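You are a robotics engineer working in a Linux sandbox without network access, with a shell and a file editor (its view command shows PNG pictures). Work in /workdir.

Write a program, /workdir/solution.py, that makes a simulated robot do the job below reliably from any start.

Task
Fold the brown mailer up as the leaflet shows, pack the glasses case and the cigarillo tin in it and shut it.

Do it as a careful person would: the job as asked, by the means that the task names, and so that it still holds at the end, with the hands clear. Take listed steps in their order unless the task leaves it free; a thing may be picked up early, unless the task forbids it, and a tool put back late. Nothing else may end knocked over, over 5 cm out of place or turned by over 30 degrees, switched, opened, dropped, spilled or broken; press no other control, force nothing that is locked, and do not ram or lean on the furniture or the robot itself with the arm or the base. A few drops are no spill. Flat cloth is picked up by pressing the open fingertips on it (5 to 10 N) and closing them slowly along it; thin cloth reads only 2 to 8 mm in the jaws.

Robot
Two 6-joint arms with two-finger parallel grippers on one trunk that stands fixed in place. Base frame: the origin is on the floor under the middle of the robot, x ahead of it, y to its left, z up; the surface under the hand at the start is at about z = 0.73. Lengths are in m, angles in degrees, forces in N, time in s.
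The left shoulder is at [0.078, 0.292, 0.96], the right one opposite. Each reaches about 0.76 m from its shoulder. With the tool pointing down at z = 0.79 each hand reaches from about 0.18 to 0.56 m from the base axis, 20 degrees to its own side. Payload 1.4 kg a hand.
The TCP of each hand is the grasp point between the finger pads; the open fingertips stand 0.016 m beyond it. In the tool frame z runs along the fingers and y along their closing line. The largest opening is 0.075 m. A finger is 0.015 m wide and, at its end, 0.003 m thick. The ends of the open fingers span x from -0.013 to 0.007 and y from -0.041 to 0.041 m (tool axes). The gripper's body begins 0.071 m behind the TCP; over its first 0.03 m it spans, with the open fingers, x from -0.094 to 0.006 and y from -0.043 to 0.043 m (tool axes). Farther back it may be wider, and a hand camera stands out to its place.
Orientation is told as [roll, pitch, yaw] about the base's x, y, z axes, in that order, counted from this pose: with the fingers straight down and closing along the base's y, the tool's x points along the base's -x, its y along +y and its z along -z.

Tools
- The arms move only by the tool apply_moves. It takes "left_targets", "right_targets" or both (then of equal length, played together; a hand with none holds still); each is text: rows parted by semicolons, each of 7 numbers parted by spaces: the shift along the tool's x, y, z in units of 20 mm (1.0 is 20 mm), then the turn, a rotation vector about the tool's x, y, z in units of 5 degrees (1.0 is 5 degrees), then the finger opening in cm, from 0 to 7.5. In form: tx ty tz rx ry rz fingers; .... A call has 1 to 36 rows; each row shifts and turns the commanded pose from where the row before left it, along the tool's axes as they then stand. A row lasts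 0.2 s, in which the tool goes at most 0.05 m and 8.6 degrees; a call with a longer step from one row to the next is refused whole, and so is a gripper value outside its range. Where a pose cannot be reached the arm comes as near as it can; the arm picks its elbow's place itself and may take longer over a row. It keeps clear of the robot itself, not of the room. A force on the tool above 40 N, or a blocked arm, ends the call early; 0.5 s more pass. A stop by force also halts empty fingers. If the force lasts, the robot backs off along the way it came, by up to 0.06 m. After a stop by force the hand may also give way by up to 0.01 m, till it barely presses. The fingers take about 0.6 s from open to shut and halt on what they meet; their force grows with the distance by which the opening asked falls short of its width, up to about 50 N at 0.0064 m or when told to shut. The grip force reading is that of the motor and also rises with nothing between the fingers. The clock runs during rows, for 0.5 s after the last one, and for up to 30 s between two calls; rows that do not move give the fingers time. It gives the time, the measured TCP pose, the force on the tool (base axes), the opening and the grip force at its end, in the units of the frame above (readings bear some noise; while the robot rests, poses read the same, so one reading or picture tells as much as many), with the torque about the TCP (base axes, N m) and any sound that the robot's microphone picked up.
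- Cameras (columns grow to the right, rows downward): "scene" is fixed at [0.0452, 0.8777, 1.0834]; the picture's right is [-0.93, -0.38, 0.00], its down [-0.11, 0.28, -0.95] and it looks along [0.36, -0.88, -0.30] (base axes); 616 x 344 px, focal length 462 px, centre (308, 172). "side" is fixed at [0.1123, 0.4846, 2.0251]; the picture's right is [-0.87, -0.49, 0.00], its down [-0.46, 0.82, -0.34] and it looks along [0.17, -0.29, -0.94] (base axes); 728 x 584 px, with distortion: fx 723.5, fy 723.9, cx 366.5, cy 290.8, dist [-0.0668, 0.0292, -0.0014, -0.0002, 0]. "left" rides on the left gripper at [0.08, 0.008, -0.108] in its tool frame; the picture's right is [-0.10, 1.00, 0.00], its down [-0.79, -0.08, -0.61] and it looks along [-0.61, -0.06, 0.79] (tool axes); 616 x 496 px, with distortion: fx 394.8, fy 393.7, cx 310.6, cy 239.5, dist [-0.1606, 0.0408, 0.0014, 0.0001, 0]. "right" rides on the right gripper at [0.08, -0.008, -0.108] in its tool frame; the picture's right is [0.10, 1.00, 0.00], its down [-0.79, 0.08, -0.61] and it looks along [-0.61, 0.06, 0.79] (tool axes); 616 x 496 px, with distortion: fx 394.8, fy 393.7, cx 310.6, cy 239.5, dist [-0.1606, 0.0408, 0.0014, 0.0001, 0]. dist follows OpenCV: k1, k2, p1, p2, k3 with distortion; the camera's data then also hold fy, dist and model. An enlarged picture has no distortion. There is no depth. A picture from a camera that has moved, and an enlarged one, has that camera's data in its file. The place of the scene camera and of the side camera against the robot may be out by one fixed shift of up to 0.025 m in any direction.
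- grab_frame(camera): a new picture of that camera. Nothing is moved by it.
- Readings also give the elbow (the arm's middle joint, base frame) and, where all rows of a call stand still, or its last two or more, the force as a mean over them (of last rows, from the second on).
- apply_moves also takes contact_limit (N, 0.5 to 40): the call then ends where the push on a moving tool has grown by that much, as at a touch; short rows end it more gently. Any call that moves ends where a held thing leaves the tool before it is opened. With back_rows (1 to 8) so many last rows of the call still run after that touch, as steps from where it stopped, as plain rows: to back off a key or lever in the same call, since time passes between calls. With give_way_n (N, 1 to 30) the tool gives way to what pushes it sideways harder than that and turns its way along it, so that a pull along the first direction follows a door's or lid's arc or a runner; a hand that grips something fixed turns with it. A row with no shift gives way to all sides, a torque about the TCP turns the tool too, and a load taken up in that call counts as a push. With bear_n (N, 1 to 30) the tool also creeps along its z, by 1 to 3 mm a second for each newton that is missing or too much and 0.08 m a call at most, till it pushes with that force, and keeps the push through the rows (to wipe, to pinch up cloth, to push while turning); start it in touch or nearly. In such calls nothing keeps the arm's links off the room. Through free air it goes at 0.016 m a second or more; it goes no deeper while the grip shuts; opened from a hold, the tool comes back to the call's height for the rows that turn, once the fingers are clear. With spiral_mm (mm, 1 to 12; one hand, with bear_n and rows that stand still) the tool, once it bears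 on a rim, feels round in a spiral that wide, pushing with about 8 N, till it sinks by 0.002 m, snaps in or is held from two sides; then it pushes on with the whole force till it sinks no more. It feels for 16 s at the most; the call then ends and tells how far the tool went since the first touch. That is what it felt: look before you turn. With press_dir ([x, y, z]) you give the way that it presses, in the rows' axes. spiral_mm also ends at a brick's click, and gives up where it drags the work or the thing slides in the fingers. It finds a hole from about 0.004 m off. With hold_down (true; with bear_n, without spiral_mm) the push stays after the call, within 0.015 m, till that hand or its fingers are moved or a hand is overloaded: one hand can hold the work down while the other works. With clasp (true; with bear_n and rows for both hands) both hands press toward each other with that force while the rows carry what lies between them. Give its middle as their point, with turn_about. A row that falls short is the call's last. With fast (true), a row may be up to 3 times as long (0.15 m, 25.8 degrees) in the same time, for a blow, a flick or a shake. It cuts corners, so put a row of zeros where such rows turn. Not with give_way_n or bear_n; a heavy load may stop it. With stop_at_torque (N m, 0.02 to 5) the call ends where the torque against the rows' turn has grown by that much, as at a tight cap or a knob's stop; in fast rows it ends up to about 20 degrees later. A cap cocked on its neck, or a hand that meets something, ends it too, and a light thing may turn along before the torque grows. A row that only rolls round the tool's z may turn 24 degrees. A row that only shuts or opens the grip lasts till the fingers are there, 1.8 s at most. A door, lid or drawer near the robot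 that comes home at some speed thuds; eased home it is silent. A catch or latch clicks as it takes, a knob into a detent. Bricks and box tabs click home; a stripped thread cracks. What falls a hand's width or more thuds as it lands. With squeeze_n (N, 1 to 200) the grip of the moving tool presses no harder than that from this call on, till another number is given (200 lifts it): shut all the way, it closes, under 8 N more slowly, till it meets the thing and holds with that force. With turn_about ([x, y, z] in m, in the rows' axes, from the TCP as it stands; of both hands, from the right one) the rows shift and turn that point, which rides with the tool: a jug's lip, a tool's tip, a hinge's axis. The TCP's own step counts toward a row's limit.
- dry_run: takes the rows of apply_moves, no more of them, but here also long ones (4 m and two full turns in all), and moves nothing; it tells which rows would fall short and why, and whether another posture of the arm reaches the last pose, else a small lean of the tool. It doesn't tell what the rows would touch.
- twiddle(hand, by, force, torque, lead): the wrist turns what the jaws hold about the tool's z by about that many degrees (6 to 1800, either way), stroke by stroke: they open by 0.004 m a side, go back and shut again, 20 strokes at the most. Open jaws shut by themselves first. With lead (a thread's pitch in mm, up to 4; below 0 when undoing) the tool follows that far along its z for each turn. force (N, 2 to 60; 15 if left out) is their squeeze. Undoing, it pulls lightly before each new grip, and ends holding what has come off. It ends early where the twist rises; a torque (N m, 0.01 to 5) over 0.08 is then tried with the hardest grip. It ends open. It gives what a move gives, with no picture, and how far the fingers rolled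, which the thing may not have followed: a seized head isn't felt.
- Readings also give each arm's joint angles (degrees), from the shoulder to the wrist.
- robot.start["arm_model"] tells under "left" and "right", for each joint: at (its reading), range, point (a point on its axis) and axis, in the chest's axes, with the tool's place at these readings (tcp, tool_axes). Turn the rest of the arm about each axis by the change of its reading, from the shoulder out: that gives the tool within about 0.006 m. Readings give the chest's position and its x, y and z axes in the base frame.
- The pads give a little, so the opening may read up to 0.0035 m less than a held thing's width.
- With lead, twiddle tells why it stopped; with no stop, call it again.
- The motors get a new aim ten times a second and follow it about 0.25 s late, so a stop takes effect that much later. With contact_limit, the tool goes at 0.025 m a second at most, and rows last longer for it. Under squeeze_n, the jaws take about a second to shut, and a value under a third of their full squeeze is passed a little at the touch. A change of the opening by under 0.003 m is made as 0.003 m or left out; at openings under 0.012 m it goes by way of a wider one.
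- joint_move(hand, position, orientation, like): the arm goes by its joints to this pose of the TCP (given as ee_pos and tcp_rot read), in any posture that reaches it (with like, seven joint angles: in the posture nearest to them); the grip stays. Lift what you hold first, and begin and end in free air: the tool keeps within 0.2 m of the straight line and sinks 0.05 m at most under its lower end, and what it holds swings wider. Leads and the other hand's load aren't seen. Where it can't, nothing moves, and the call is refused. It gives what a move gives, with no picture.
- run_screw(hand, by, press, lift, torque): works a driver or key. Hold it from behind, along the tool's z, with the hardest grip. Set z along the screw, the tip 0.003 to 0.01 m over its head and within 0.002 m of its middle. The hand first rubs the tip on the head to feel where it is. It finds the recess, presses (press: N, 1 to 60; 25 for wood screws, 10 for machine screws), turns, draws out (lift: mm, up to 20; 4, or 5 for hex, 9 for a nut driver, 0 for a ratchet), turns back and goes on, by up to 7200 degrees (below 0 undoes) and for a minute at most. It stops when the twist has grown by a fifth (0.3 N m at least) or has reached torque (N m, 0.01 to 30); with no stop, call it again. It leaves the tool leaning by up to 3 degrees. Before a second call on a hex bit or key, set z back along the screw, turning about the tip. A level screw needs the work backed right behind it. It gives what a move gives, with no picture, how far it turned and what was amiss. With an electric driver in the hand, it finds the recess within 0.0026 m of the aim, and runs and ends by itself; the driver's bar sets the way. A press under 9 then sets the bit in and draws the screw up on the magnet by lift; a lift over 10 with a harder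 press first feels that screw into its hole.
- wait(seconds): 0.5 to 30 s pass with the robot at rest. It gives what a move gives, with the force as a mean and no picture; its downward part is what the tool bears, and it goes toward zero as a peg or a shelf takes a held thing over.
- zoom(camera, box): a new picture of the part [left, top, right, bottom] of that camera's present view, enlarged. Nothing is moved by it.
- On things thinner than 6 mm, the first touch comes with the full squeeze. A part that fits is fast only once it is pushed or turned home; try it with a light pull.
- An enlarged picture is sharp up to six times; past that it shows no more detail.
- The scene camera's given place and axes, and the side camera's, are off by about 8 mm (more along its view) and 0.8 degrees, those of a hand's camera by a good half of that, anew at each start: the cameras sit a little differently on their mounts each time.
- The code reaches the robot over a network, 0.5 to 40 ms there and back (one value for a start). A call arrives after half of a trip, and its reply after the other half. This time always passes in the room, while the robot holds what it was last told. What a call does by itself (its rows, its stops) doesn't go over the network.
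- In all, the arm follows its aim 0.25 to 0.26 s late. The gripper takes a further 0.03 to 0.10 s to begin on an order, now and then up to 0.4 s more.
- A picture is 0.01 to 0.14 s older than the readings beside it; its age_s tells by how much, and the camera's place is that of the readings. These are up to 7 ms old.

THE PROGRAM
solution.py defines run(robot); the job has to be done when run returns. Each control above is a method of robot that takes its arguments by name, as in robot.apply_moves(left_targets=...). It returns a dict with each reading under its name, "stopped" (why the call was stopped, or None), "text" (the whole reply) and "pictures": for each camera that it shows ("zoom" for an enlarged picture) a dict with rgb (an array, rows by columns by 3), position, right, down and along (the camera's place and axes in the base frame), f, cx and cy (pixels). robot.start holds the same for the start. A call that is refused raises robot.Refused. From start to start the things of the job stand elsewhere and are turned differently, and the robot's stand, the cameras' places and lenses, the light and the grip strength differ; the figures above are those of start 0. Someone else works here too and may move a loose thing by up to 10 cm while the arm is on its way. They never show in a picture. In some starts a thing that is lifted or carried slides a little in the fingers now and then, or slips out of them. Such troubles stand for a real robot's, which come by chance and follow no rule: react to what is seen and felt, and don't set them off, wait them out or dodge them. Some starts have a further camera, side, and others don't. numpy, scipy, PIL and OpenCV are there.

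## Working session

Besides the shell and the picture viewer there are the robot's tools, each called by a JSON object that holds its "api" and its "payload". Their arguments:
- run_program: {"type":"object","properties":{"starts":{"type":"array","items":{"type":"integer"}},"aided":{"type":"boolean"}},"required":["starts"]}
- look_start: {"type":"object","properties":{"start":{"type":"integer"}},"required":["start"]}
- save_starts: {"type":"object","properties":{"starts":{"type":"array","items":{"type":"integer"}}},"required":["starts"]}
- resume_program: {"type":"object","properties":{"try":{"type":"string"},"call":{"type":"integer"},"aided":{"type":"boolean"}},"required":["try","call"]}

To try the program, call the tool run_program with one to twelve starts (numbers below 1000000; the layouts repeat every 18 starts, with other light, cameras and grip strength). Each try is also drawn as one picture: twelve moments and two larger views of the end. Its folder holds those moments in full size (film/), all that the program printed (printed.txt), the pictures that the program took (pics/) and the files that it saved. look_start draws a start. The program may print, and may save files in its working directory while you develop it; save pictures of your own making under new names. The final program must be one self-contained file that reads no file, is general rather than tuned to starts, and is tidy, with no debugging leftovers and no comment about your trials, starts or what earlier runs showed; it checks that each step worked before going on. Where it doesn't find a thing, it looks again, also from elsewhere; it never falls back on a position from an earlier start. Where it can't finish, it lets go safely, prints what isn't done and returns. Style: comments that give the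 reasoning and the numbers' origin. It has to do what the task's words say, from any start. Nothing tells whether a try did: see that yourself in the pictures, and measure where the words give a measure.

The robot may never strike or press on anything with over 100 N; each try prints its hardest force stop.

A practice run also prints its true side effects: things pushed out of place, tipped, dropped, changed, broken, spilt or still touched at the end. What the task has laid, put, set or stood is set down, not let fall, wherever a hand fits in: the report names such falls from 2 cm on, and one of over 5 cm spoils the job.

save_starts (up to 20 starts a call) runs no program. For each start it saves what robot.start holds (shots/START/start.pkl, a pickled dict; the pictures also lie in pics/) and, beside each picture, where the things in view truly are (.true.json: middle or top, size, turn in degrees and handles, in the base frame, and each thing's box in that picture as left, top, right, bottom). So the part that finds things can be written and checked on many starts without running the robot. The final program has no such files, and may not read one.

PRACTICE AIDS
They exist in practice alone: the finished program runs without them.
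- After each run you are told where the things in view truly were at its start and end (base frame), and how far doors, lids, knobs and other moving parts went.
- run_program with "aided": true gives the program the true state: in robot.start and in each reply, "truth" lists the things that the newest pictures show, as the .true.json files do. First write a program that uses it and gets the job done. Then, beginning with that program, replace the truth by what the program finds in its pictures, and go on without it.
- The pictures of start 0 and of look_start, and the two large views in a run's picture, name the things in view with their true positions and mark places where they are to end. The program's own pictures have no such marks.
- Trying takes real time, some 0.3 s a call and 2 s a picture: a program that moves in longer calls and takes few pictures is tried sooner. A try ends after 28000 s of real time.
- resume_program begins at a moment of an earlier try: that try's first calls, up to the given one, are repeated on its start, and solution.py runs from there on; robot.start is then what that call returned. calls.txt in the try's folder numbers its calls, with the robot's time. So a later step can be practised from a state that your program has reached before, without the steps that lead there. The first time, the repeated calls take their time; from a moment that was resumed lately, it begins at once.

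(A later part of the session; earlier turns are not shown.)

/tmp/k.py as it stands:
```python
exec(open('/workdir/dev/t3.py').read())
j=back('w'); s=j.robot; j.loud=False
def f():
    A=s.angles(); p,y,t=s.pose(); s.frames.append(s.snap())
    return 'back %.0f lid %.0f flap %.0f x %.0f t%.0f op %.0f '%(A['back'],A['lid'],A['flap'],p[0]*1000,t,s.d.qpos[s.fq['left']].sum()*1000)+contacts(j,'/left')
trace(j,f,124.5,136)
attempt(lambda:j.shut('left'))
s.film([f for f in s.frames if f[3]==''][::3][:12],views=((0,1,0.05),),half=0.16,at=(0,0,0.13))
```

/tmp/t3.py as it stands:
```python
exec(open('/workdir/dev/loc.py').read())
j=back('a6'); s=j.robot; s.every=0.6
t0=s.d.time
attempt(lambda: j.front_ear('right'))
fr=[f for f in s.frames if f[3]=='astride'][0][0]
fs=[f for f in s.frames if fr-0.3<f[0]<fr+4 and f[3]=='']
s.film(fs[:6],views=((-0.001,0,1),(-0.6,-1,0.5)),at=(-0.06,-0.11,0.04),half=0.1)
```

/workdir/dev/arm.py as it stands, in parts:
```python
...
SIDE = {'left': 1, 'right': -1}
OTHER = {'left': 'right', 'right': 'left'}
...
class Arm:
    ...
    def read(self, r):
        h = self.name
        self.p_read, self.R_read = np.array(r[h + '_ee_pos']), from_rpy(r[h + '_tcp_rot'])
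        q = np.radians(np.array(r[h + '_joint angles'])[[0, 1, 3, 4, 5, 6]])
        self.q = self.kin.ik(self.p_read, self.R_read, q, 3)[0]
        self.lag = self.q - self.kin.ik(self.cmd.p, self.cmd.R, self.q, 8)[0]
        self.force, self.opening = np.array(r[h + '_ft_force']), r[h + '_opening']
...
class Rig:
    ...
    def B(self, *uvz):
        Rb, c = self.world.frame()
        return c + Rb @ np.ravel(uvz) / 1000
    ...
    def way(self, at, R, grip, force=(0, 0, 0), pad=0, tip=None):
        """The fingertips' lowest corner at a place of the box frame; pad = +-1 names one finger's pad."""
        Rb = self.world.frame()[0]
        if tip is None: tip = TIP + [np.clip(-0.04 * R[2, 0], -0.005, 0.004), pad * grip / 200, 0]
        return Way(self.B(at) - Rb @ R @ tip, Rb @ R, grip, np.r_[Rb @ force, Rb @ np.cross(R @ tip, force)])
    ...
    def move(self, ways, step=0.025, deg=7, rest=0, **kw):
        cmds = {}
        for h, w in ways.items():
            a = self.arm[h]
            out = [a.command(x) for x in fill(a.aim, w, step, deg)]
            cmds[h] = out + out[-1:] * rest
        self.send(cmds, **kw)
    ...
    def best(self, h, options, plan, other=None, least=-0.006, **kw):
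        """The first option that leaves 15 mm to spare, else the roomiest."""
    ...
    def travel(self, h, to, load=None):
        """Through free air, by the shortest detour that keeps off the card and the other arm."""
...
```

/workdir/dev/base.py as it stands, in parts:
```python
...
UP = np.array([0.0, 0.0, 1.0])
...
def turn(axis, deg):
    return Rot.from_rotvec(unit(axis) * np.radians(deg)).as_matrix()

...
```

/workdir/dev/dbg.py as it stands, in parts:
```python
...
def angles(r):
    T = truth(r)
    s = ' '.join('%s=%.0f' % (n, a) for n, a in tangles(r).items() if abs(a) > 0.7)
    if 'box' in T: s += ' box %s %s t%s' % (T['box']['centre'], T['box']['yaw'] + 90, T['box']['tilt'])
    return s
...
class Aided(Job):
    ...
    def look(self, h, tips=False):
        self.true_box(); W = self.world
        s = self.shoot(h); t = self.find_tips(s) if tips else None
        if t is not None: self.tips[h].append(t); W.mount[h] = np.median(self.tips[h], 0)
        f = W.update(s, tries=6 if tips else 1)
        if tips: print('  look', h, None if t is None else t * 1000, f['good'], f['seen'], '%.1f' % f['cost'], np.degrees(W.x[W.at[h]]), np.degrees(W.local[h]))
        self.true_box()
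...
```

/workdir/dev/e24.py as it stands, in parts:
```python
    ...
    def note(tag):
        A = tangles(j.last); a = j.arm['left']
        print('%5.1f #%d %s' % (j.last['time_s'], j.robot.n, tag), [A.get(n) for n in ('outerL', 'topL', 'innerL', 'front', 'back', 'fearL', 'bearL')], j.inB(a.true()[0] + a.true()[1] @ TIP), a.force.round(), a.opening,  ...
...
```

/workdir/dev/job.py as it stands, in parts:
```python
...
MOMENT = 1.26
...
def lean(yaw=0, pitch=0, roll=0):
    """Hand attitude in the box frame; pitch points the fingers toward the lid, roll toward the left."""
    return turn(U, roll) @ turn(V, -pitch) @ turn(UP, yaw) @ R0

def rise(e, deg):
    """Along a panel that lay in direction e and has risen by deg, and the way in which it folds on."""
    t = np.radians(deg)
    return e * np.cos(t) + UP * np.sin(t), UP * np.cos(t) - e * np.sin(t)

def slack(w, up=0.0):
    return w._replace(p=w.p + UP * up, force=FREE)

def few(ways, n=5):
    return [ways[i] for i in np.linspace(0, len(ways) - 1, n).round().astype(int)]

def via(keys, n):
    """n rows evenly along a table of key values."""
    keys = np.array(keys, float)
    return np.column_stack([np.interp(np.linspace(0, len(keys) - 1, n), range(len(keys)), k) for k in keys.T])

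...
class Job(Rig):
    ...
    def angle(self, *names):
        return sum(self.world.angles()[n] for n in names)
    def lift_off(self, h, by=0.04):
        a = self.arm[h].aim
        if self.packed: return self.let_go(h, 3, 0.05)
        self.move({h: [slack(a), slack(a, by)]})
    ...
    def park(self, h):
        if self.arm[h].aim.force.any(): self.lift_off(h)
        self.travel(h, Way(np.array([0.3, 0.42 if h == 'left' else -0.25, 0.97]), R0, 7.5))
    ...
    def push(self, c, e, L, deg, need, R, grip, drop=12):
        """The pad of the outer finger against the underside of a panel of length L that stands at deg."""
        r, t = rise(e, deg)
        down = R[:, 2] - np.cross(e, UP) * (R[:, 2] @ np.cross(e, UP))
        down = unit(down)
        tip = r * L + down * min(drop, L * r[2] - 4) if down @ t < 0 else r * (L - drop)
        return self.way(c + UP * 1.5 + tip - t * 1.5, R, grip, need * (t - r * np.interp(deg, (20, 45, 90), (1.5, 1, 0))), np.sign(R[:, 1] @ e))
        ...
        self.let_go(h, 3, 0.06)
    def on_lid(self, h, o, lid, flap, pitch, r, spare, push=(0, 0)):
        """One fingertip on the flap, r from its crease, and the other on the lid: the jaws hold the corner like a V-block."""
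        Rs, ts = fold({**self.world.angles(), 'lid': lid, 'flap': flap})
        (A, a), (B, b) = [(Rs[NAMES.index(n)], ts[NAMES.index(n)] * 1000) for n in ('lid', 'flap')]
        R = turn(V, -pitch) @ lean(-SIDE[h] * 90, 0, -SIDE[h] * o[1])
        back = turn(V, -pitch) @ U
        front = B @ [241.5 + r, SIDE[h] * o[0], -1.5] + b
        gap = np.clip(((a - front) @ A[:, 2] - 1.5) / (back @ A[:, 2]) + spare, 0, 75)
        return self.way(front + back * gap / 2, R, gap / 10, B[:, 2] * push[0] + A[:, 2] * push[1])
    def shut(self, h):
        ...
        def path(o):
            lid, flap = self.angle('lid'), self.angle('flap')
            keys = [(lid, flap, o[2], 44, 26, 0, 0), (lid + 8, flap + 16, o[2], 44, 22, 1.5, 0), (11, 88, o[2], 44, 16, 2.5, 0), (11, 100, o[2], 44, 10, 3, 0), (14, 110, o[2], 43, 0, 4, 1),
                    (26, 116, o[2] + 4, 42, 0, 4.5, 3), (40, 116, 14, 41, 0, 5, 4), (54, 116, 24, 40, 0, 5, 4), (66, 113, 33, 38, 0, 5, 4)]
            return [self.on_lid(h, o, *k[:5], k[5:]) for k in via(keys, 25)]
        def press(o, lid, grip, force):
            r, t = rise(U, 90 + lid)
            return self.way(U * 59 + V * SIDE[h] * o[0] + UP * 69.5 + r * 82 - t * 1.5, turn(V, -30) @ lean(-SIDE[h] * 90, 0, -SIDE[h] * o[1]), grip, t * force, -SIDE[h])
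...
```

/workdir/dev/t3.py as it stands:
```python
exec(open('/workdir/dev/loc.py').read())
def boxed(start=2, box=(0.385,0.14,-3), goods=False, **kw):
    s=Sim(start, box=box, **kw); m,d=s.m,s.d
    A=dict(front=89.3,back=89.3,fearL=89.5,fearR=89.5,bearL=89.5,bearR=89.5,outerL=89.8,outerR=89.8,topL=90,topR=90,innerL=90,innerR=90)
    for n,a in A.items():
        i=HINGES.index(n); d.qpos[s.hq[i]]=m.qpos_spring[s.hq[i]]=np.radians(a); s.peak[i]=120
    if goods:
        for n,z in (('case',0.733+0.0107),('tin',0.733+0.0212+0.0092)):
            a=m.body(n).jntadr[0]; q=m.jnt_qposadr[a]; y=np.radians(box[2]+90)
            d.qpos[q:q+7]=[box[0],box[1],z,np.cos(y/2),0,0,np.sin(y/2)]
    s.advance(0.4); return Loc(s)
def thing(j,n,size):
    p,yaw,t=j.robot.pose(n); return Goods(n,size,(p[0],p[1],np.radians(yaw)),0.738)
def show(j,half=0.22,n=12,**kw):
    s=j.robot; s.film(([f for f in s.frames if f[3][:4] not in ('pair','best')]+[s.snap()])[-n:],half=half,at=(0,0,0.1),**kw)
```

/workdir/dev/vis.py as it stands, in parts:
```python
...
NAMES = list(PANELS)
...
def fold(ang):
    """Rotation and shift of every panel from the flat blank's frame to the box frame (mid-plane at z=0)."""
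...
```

View /workdir/pics/a.png

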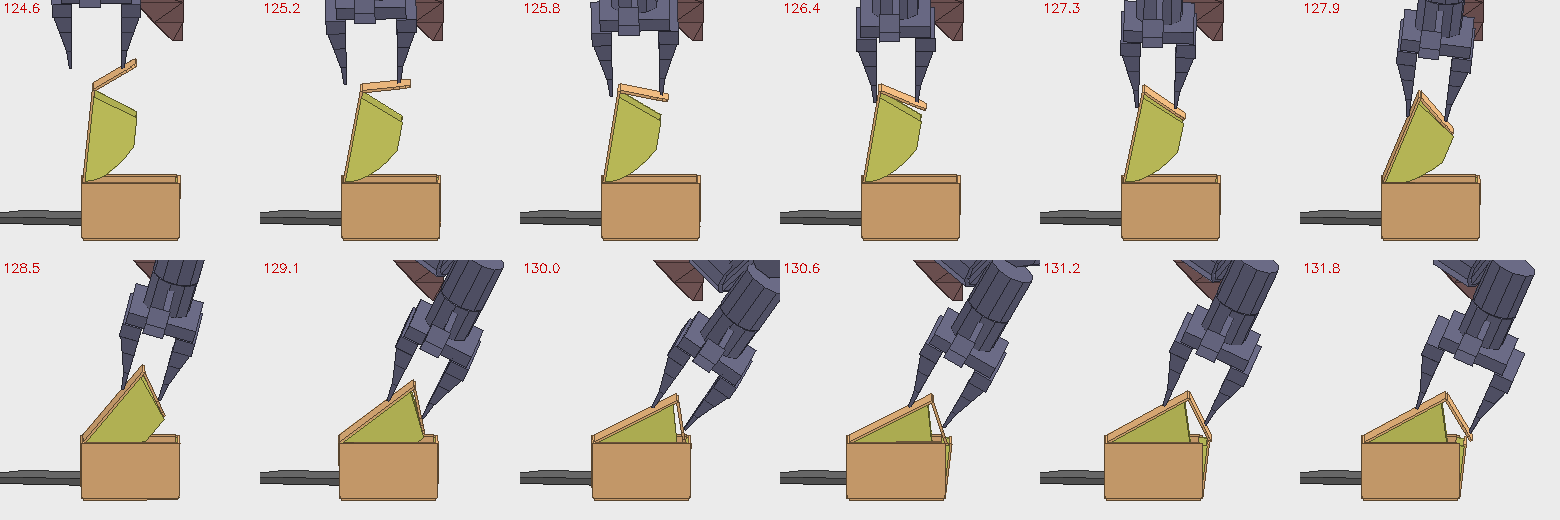

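```bash
cd /workdir/dev; python3 - <<'EOF'
s=open('job.py').read()
s=s.replace("def on_lid(self, h, o, lid, flap, pitch, r, spare, push=(0, 0)):","def on_lid(self, h, o, lid, flap, pitch, r, spare, down):")
s=s.replace("gap / 10, B[:, 2] * push[0] + A[:, 2] * push[1])","gap / 10, -down * UP)")
old=s[s.index("            keys = [(lid, flap, o[2], 44"):s.index("        def press(o, lid")]
new='''            keys = [(lid, flap, o[2], 44, 26, 0), (lid + 8, flap + 16, o[2], 44, 22, 1.5), (11, 88, o[2], 44, 16, 3), (11, 100, o[2], 44, 10, 4), (14, 110, o[2], 43, 0, 5),
                    (26, 116, o[2] + 4, 42, 0, 6), (40, 116, 14, 41, 0, 6), (54, 116, 22, 40, 0, 5), (68, 115, 28, 40, 0, 4)]
            return [self.on_lid(h, o, *k) for k in via(keys, 25)]
'''
s=s.replace(old,new)
open('job.py','w').write(s)
EOF
sed -i 's/^j=back(.w.); s=j.robot;/j=back("w"); s=j.robot; s.m.geom_friction[[i for i,n in enumerate(s.gname) if "_f" in n],0]=0.5;/' /tmp/k.py; python3 /tmp/k.py | cut -c1-200 | awk 'NR%2==0 || /\|/'
```

```text
113.4 free |  | box 382 139 -4.0 t0 | front/Rfp0:17.5 front/Rfp1:11.9 front/Rfm0:19.3 front/Rfm1:10.6 case/tin:1.2
117.3 best 0.018 (0, 20, 0) |  | box 382 139 -3.9 t0 | case/tin:1.0
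   124.8 back 91 lid 7 flap 58 x 382 t0 op 62 flap/left_fm0 at [  2.4   1.8 200.9] n[4. 0. 9.] N1.7 T0.7
   125.2 back 91 lid 10 flap 72 x 381 t0 op 63 flap/left_fm0 at [-10.4   1.7 187.5] n[ 1.  0. 10.] N3.4 T1.2
   125.6 back 91 lid 12 flap 86 x 381 t0 op 60 flap/left_fm0 at [-15.4   1.1 175. ] n[-2.  0. 10.] N3.4 T0.8
   126.0 back 91 lid 10 flap 93 x 382 t0 op 56 flap/left_fm0 at [-17.    0.6 169.2] n[-3. -0. 10.] N4.5 T1.3
   126.4 back 91 lid 15 flap 99 x 382 t0 op 48 lid/left_fp0 at [ 33.2   1.  160.1] n[10.  0.  3.] N4.0 T2.0; flap/left_fm0 at [-14.9   0.6 162. ] n[-4. -0.  9.] N4.8 T2.4
   127.1 back 91 lid 18 flap 102 x 382 t0 op 44 lid/left_fp0 at [ 29.7   0.7 155.4] n[9. 0. 3.] N4.2 T2.1; flap/left_fm0 at [-14.7   0.4 157.4] n[-5. -0.  9.] N4.4 T2.2
   127.5 back 91 lid 25 flap 102 x 382 t0 op 44 lid/left_fp0 at [ 21.    0.6 148.3] n[9. 0. 4.] N5.5 T2.8; flap/left_fm0 at [-23.1   0.4 148.9] n[-6. -0.  8.] N5.7 T2.8
   127.9 back 91 lid 40 flap 96 x 382 t0 op 44 lid/left_fp0 at [  3.7   0.9 134.2] n[8. 0. 7.] N5.1 T2.5; flap/left_fm0 at [-40.3   0.9 133.1] n[-7. -0.  7.] N5.0 T2.5
   128.3 back 91 lid 56 flap 81 x 383 t0 op 44 lid/left_fp0 at [-12.5   2.  117.2] n[5. 0. 8.] N3.1 T1.6; flap/left_fm0 at [-56.    2.3 112.1] n[-7. -0.  7.] N3.1 T1.5
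   128.7 back 91 lid 66 flap 69 x 386 t0 op 44 lid/left_fp0 at [-19.8   5.1 104.3] n[4. 0. 9.] N2.3 T1.2; flap/left_fm0 at [-63.5   5.5  94.8] n[-7. -0.  7.] N2.5 T1.2
   129.1 back 91 lid 75 flap 64 x 387 t0 op 47 lid/left_fp0 at [-21.9   6.7  92.6] n[ 2.  0. 10.] N2.1 T0.8; flap/left_fm0 at [-66.2   7.1  78.3] n[-8. -0.  6.] N1.7 T0.8
   129.5 back 91 lid 80 flap 63 x 389 t0 op 50 lid/left_fp0 at [-19.8   7.3  83.8] n[ 2.  0. 10.] N2.2 T0.7; flap/left_fm0 at [-66.2   7.7  64.3] n[-8. -0.  6.] N1.2 T0.6
   130.2 back 91 lid 81 flap 61 x 393 t0 op 46 lid/left_fp0 at [-19.9   8.2  82.4] n[ 1.  0. 10.] N1.8 T0.9; flap/left_fm0 at [-62.1   8.6  63.7] n[-8. -0.  6.] N1.2 T0.6
   130.6 back 91 lid 77 flap 64 x 398 t0 op 46 lid/left_fp0 at [-14.    9.4  89.2] n[ 2.  0. 10.] N1.5 T0.8; flap/left_fm0 at [-56.8  10.2  71.6] n[-8. -0.  6.] N1.8 T0.9
   131.0 back 91 lid 71 flap 67 x 405 t0 op 52 flap/left_fm0 at [-51.4  10.5  78.5] n[-8.  0.  7.] N1.8 T0.2
   131.4 back 91 lid 69 flap 70 x 408 t0 op 65 flap/left_fm0 at [-52.1  10.4  77.5] n[-8.  0.  6.] N1.6 T0.6
   131.8 back 91 lid 68 flap 71 x 412 t0 op 72 flap/left_fm0 at [-50.7   9.6  73.2] n[-8.  0.  6.] N1.6 T0.2
   132.2 back 91 lid 70 flap 71 x 415 t0 op 75 lid/left_fp0 at [18.3  7.9 95.6] n[3. 0. 9.] N1.5 T0.7; flap/left_fm0 at [-50.5   9.   65.4] n[-8. -0.  6.] N1.2 T0.6
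   132.6 back 91 lid 78 flap 63 x 416 t0 op 75 lid/left_fp0 at [18.5  8.3 84. ] n[ 2.  0. 10.] N2.1 T1.1; flap/left_fm0 at [-50.1   9.4  53.4] n[-8. -0.  6.] N0.3 T0.1
   133.0 back 91 lid 81 flap 61 x 417 t0 op 75 lid/left_fp0 at [18.9  8.7 81.4] n[ 1.  0. 10.] N1.0 T0.5; flap/left_fm0 at [-49.6   9.8  50.6] n[-8. -0.  6.] N0.8 T0.4
   133.4 back 91 lid 81 flap 61 x 417 t0 op 75 lid/left_fp0 at [19.2  8.8 81.3] n[ 1.  0. 10.] N2.3 T1.2; flap/left_fm0 at [-49.2   9.9  50.4] n[-8. -0.  6.] N0.4 T0.2
   133.8 back 91 lid 81 flap 61 x 417 t0 op 75 lid/left_fp0 at [19.3  8.9 81.3] n[ 1.  0. 10.] N1.0 T0.5; flap/left_fm0 at [-49.   10.   50.3] n[-8. -0.  6.] N0.8 T0.4
   134.2 back 91 lid 81 flap 61 x 418 t0 op 75 lid/left_fp0 at [19.6  9.  81.3] n[ 1.  0. 10.] N2.4 T1.2; flap/left_fm0 at [-48.7  10.1  50.2] n[-8. -0.  6.] N0.3 T0.1
   134.6 back 91 lid 81 flap 61 x 418 t0 op 75 lid/left_fp0 at [19.8  9.1 81.4] n[ 1.  0. 10.] N2.2 T1.1
   135.3 back 91 lid 81 flap 61 x 419 t0 op 75 lid/left_fp0 at [20.3  9.2 81.6] n[ 1.  0. 10.] N1.9 T1.0; flap/left_fm0 at [-47.8  10.3  50.2] n[-8. -0.  6.] N0.8 T0.4
   135.7 back 91 lid 78 flap 68 x 421 t0 op 75 lid/left_fp0 at [24.8  7.4 85. ] n[ 2.  0. 10.] N1.4 T0.7; flap/left_fm0 at [-42.9   8.1  52.3] n[-8. -0.  6.] N1.6 T0.8
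137.0 rest | back=91 lid=45 flap=54 | box 433 139 -1.9 t0 | back/topL:1.8 back/topR:1.8 Lfp0/lid:2.3 flap/Lfm0:1.6 case/tin:1.0 case/front:1.3 front/tin:0.2
```

```bash
cd /workdir/dev; python3 - <<'EOF'
s=open('job.py').read()
old=s[s.index("    def on_lid(self"):]
new='''    def on_lid(self, h, roll, lid, flap, pitch, r, spare, load):
        """One fingertip on the flap, r from its crease, and the other on the lid (or spare short of it): the jaws hold the corner like a V-block."""
        Rs, ts = fold({**self.world.angles(), 'lid': lid, 'flap': flap})
        (A, a), (B, b) = [(Rs[NAMES.index(n)], ts[NAMES.index(n)] * 1000) for n in ('lid', 'flap')]
        hinge, front, back = A @ [127, 0, -1.5] + a, B @ [241.5 + r, 0, -1.5] + b, turn(V, -pitch) @ U
        gap = (hinge - front) @ A[:, 2] / (back @ A[:, 2])
        force = B[:, 2] * load * MOMENT * 164 / r
        if not spare: force = force + A[:, 2] * MOMENT * 175 / np.linalg.norm(front + back * gap - hinge)
        gap = min(gap + spare, 75)
        return self.way(front + back * gap / 2, turn(V, -pitch) @ lean(-SIDE[h] * 90, 0, -SIDE[h] * roll), gap / 10, force)
    def shut(self, h):
        self.park(OTHER[h])
        if self.arm[h].aim.force.any(): self.lift_off(h)
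        def path(o):
            lid, flap = self.angle('lid'), self.angle('flap')
            keys = [(lid, flap, o[1], 42, 26, 0), (lid + 8, flap + 16, o[1], 42, 22, 0.3), (11, 88, o[1], 42, 16, 0.7), (11, 100, o[1], 41, 10, 0.9), (13, 111, o[1], 40, 0, 1),
                    (24, 115, o[1] - 6, 39, 0, 1), (36, 115, o[1] - 12, 38, 0, 1), (48, 115, -5, 38, 0, 1), (59, 115, 6, 38, 0, 1), (69, 115, 16, 38, 0, 1)]
            return [self.on_lid(h, o[0], *k) for k in via(keys, 28)]
        def press(o, lid, pitch, r, grip, force):
            along, t = rise(U, 90 + lid)
            return self.way(U * 59 + UP * 69.5 + along * r - t * 1.5, turn(V, -pitch) @ lean(-SIDE[h] * 90, 0, -SIDE[h] * o[0]), grip, t * force, -SIDE[h])
        o = self.best(h, [(roll, pitch) for pitch in (0, 8, 16) for roll in (0, 10, 20)], lambda o: [slack(path(o)[0], 0.015)] + few(path(o), 7))
        self.travel(h, slack(path(o)[0], 0.015))
        self.look(h)
        ways = path(o)
        self.move({h: ways[:13]}, step=0.012); self.note('bent')
        self.move({h: ways[13:]}, step=0.012); self.note('entered')
        self.move({h: [press(o, *k) for k in via([(70, 14, 50, 7, 5), (75, 4, 50, 7.5, 5.5), (82, -8, 50, 7.5, 6), (90, -14, 50, 7.5, 7)], 10)]}, step=0.01, rest=3); self.note('down')
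        w = self.arm[h].aim
        self.move({h: [slack(w), slack(w, 0.05)]})
        self.look(h); self.note('off')
        w = press(o, 91, 0, 98, 0, 9)
        self.move({h: [slack(w, 0.04), slack(w), w]}, step=0.012, rest=12); self.note('pressed')
        self.move({h: [slack(w), slack(w, 0.1)]})
        self.look(h); self.note('rest')
'''
s=s.replace(old,new)
open('job.py','w').write(s)
EOF
python3 /tmp/k.py | cut -c1-200 | awk 'NR%2==0 || /\|/'
```

```text
113.4 free |  | box 382 139 -4.0 t0 | front/Rfp0:17.5 front/Rfp1:11.9 front/Rfm0:19.3 front/Rfm1:10.6 case/tin:1.2
117.3 best 0.018 (20, 0) |  | box 382 139 -3.9 t0 | case/tin:1.0
   124.8 back 91 lid 8 flap 58 x 382 t0 op 61 flap/left_fm0 at [  0.7   2.2 200.4] n[4. 0. 9.] N1.8 T0.7
   125.2 back 92 lid 10 flap 73 x 382 t0 op 61 flap/left_fm0 at [-10.9   2.  187.2] n[ 1.  0. 10.] N3.8 T1.6
   125.6 back 91 lid 10 flap 89 x 382 t0 op 58 flap/left_fm0 at [-10.7   1.3 175. ] n[-2. -0. 10.] N4.5 T1.2
   126.0 back 91 lid 7 flap 98 x 382 t0 op 53 flap/left_fm0 at [ -6.8   1.3 169.5] n[-3. -0. 10.] N2.0 T0.0
   126.4 back 91 lid 7 flap 107 x 382 t0 op 45 lid/left_fp0 at [ 46.7   1.5 164.7] n[10.  0.  1.] N1.6 T0.8; flap/left_fm0 at [  1.6   1.2 164.7] n[-4. -0.  9.] N3.4 T1.1
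   127.1 back 91 lid 11 flap 110 x 382 t0 op 41 lid/left_fp0 at [ 40.1   1.3 160.1] n[10.  0.  2.] N4.0 T2.0; flap/left_fm0 at [ -1.    1.  160.3] n[-5. -0.  8.] N3.9 T1.9
   127.5 back 91 lid 15 flap 113 x 382 t0 op 42 lid/left_fp0 at [ 35.    0.8 152.1] n[10.  0.  3.] N5.0 T2.5; flap/left_fm0 at [ -7.5   0.5 154.3] n[-6. -0.  8.] N5.9 T1.8
   127.9 back 92 lid 16 flap 115 x 382 t0 op 47 lid/left_fp0 at [ 35.2   0.1 142.8] n[10.  0.  3.] N5.2 T2.6; flap/left_fm0 at [-12.    0.2 147.8] n[-7. -0.  7.] N3.5 T1.7
   128.3 back 91 lid 22 flap 117 x 382 t0 op 55 lid/left_fp0 at [ 34.2  -0.4 127.7] n[9. 0. 4.] N9.3 T4.7; flap/left_fm0 at [-20.7  -0.  136.6] n[-8. -0.  6.] N9.7 T3.1
   128.7 back 91 lid 27 flap 117 x 383 t0 op 59 lid/left_fp0 at [ 32.2  -0.5 120. ] n[9. 0. 5.] N22.1 T7.7; flap/left_fm0 at [-27.3  -0.2 126.8] n[-8. -0.  6.] N26.4 T10.5
   129.1 back 92 lid 36 flap 116 x 384 t0 op 61 lid/left_fp0 at [ 28.7  -0.4 112. ] n[8. 0. 6.] N17.2 T0.9; flap/left_fm0 at [-33.5  -0.2 113.5] n[-9. -0.  4.] N17.8 T6.8
   129.5 back 91 lid 46 flap 116 x 386 t0 op 62 lid/left_fp0 at [ 25.4  -0.4 104.8] n[7. 0. 7.] N8.0 T4.0; flap/left_fm0 at [-37.8  -0.3  98.3] n[-10.  -0.   3.] N4.2 T2.1
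   129.9 back 90 lid 56 flap 116 x 390 t0 op 63 lid/left_fp0 at [ 25.7  -0.5 100.6] n[6. 0. 8.] N11.7 T3.3; flap/left_fm0 at [-35.3  -0.6  85.7] n[-10.  -0.   2.] N12.4 T3.8
   130.6 back 88 lid 63 flap 116 x 390 t0 op 62 lid/left_fp0 at [24.9 -0.6 96.6] n[5. 0. 9.] N10.3 T4.0; flap/left_fm0 at [-34.3  -0.7  76.4] n[-10.  -0.   1.] N11.5 T3.2
   131.0 back 91 lid 56 flap 110 x 401 t0 op 70 lid/left_fp0 at [35.6 -0.2 97.6] n[5. 0. 8.] N6.1 T3.1; flap/left_fm0 at [-32.2  -0.2  77.3] n[-10.  -0.   2.] N3.3 T1.7
   131.4 back 88 lid 55 flap 115 x 403 t0 op 70 lid/left_fp0 at [46.8  0.  98. ] n[6. 0. 8.] N5.3 T2.6; flap/left_fm0 at [-22.    0.3  80.3] n[-10.  -0.   2.] N3.7 T1.1
   131.8 back 87 lid 57 flap 115 x 405 t0 op 70 lid/left_fp0 at [52.3  0.6 95.3] n[6. 0. 8.] N8.3 T3.9; flap/left_fm0 at [-18.    1.2  81.6] n[-10.  -0.   2.] N4.1 T2.1
   132.2 back 86 lid 59 flap 115 x 407 t0 op 72 flap/left_fm0 at [-14.    2.1  83.7] n[-10.  -0.   2.] N2.9 T1.5
   132.6 back 83 lid 60 flap 116 x 410 t1 op 75 lid/left_fp0 at [68.4  1.6 91.2] n[ 6. -0.  8.] N12.0 T1.3; flap/left_fm0 at [-7.1  2.3 88.3] n[-10.   0.   2.] N9.6 T2.5
   133.0 back 83 lid 71 flap 116 x 412 t15 op 75 lid/left_fp0 at [86.3  1.6 88.5] n[ 7. -0.  8.] N13.1 T0.1; flap/left_fm0 at [10.7  2.2 90.4] n[-10.   0.   3.] N9.9 T2.3
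   133.4 back 83 lid 80 flap 116 x 417 t27 op 75 lid/left_fp0 at [100.8   1.6  82.8] n[ 7. -0.  7.] N12.8 T1.7; flap/left_fm0 at [25.6  2.2 89.2] n[-10.   0.   3.] N9.3 T0.8
   133.8 back 83 lid 80 flap 116 x 418 t30 op 75 lid/left_fp0 at [105.6   1.6  81.3] n[ 7. -0.  7.] N15.1 T5.7; flap/left_fm0 at [30.7  2.1 91.2] n[-9.  0.  4.] N11.0 T5.5
   134.2 back 82 lid 85 flap 116 x 421 t35 op 76 lid/left_fp0 at [111.4   1.5  77.6] n[ 7. -0.  7.] N14.2 T3.0; flap/left_fm0 at [36.3  1.9 87.5] n[-9.  0.  4.] N12.6 T3.4
   134.9 back 82 lid 81 flap 116 x 419 t32 op 76 lid/left_fp0 at [110.    1.2  80.1] n[ 8. -0.  6.] N18.7 T1.7; flap/left_fm0 at [34.9  1.6 90.5] n[-9.  0.  4.] N17.4 T1.0
   135.3 back 82 lid 81 flap 116 x 419 t32 op 76 lid/left_fp0 at [110.    1.2  80.1] n[ 8. -0.  6.] N18.2 T2.9; flap/left_fm0 at [34.9  1.6 90.6] n[-9.  0.  4.] N15.9 T1.3
   135.7 back 82 lid 78 flap 116 x 418 t30 op 76 lid/left_fp0 at [107.7   1.2  82.4] n[ 8. -0.  6.] N11.8 T5.9; flap/left_fm0 at [32.8  1.6 93.4] n[-9.  0.  4.] N11.4 T3.2
144.2 rest | front=83 lid=76 flap=96 | box 411 136 -4.3 t0 | Lfp0/lid:12.9 case/tin:1.0 bearL/outerL:0.2 flap/tin:0.5 flap/front:2.1 back/topL:2.0 back/topR:2.0 fearL/outerL:0.1 fearL/topL:1.4 fearR/t
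```

```bash
cd /workdir; ls dev; wc -l dev/*.py
```

```text
an1.py
an2.py
apex.py
arm.py
arm_old.py
base.py
base_old.py
body.py
dbg.py
dbg_old.py
e1.py
e10.py
e11.py
e12.py
e13.py
e14.py
e15.py
e16.py
e17.py
e18.py
e19.py
e2.py
e20.py
e21.py
e22.py
e23.py
e24.py
e3.py
e4.py
e5.py
e6.py
e7.py
e8.py
e9.py
est.py
fitclear.py
job.py
loc.py
map.py
mk.sh
pnp.py
rect.py
rect2.py
sheet.py
sim.py
steps.py
t2.py
t3.py
t4.py
t5.py
t6.py
vis.py
    36 dev/an1.py
    16 dev/an2.py
    28 dev/apex.py
   218 dev/arm.py
   142 dev/arm_old.py
    69 dev/base.py
   119 dev/base_old.py
    23 dev/body.py
   103 dev/dbg.py
    85 dev/dbg_old.py
    26 dev/e1.py
    38 dev/e10.py
    40 dev/e11.py
    38 dev/e12.py
    25 dev/e13.py
    18 dev/e14.py
     9 dev/e15.py
    15 dev/e16.py
    21 dev/e17.py
    26 dev/e18.py
    22 dev/e19.py
     8 dev/e2.py
    26 dev/e20.py
    28 dev/e21.py
     5 dev/e22.py
    14 dev/e23.py
    23 dev/e24.py
    40 dev/e3.py
    12 dev/e4.py
    30 dev/e5.py
    18 dev/e6.py
    28 dev/e7.py
    26 dev/e8.py
    25 dev/e9.py
   176 dev/est.py
    53 dev/fitclear.py
   401 dev/job.py
    54 dev/loc.py
    19 dev/map.py
    63 dev/pnp.py
    18 dev/rect.py
    11 dev/rect2.py
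    17 dev/sheet.py
   198 dev/sim.py
     2 dev/steps.py
    10 dev/t2.py
    15 dev/t3.py
     7 dev/t4.py
     5 dev/t5.py
     5 dev/t6.py
   113 dev/vis.py
  2567 total
```

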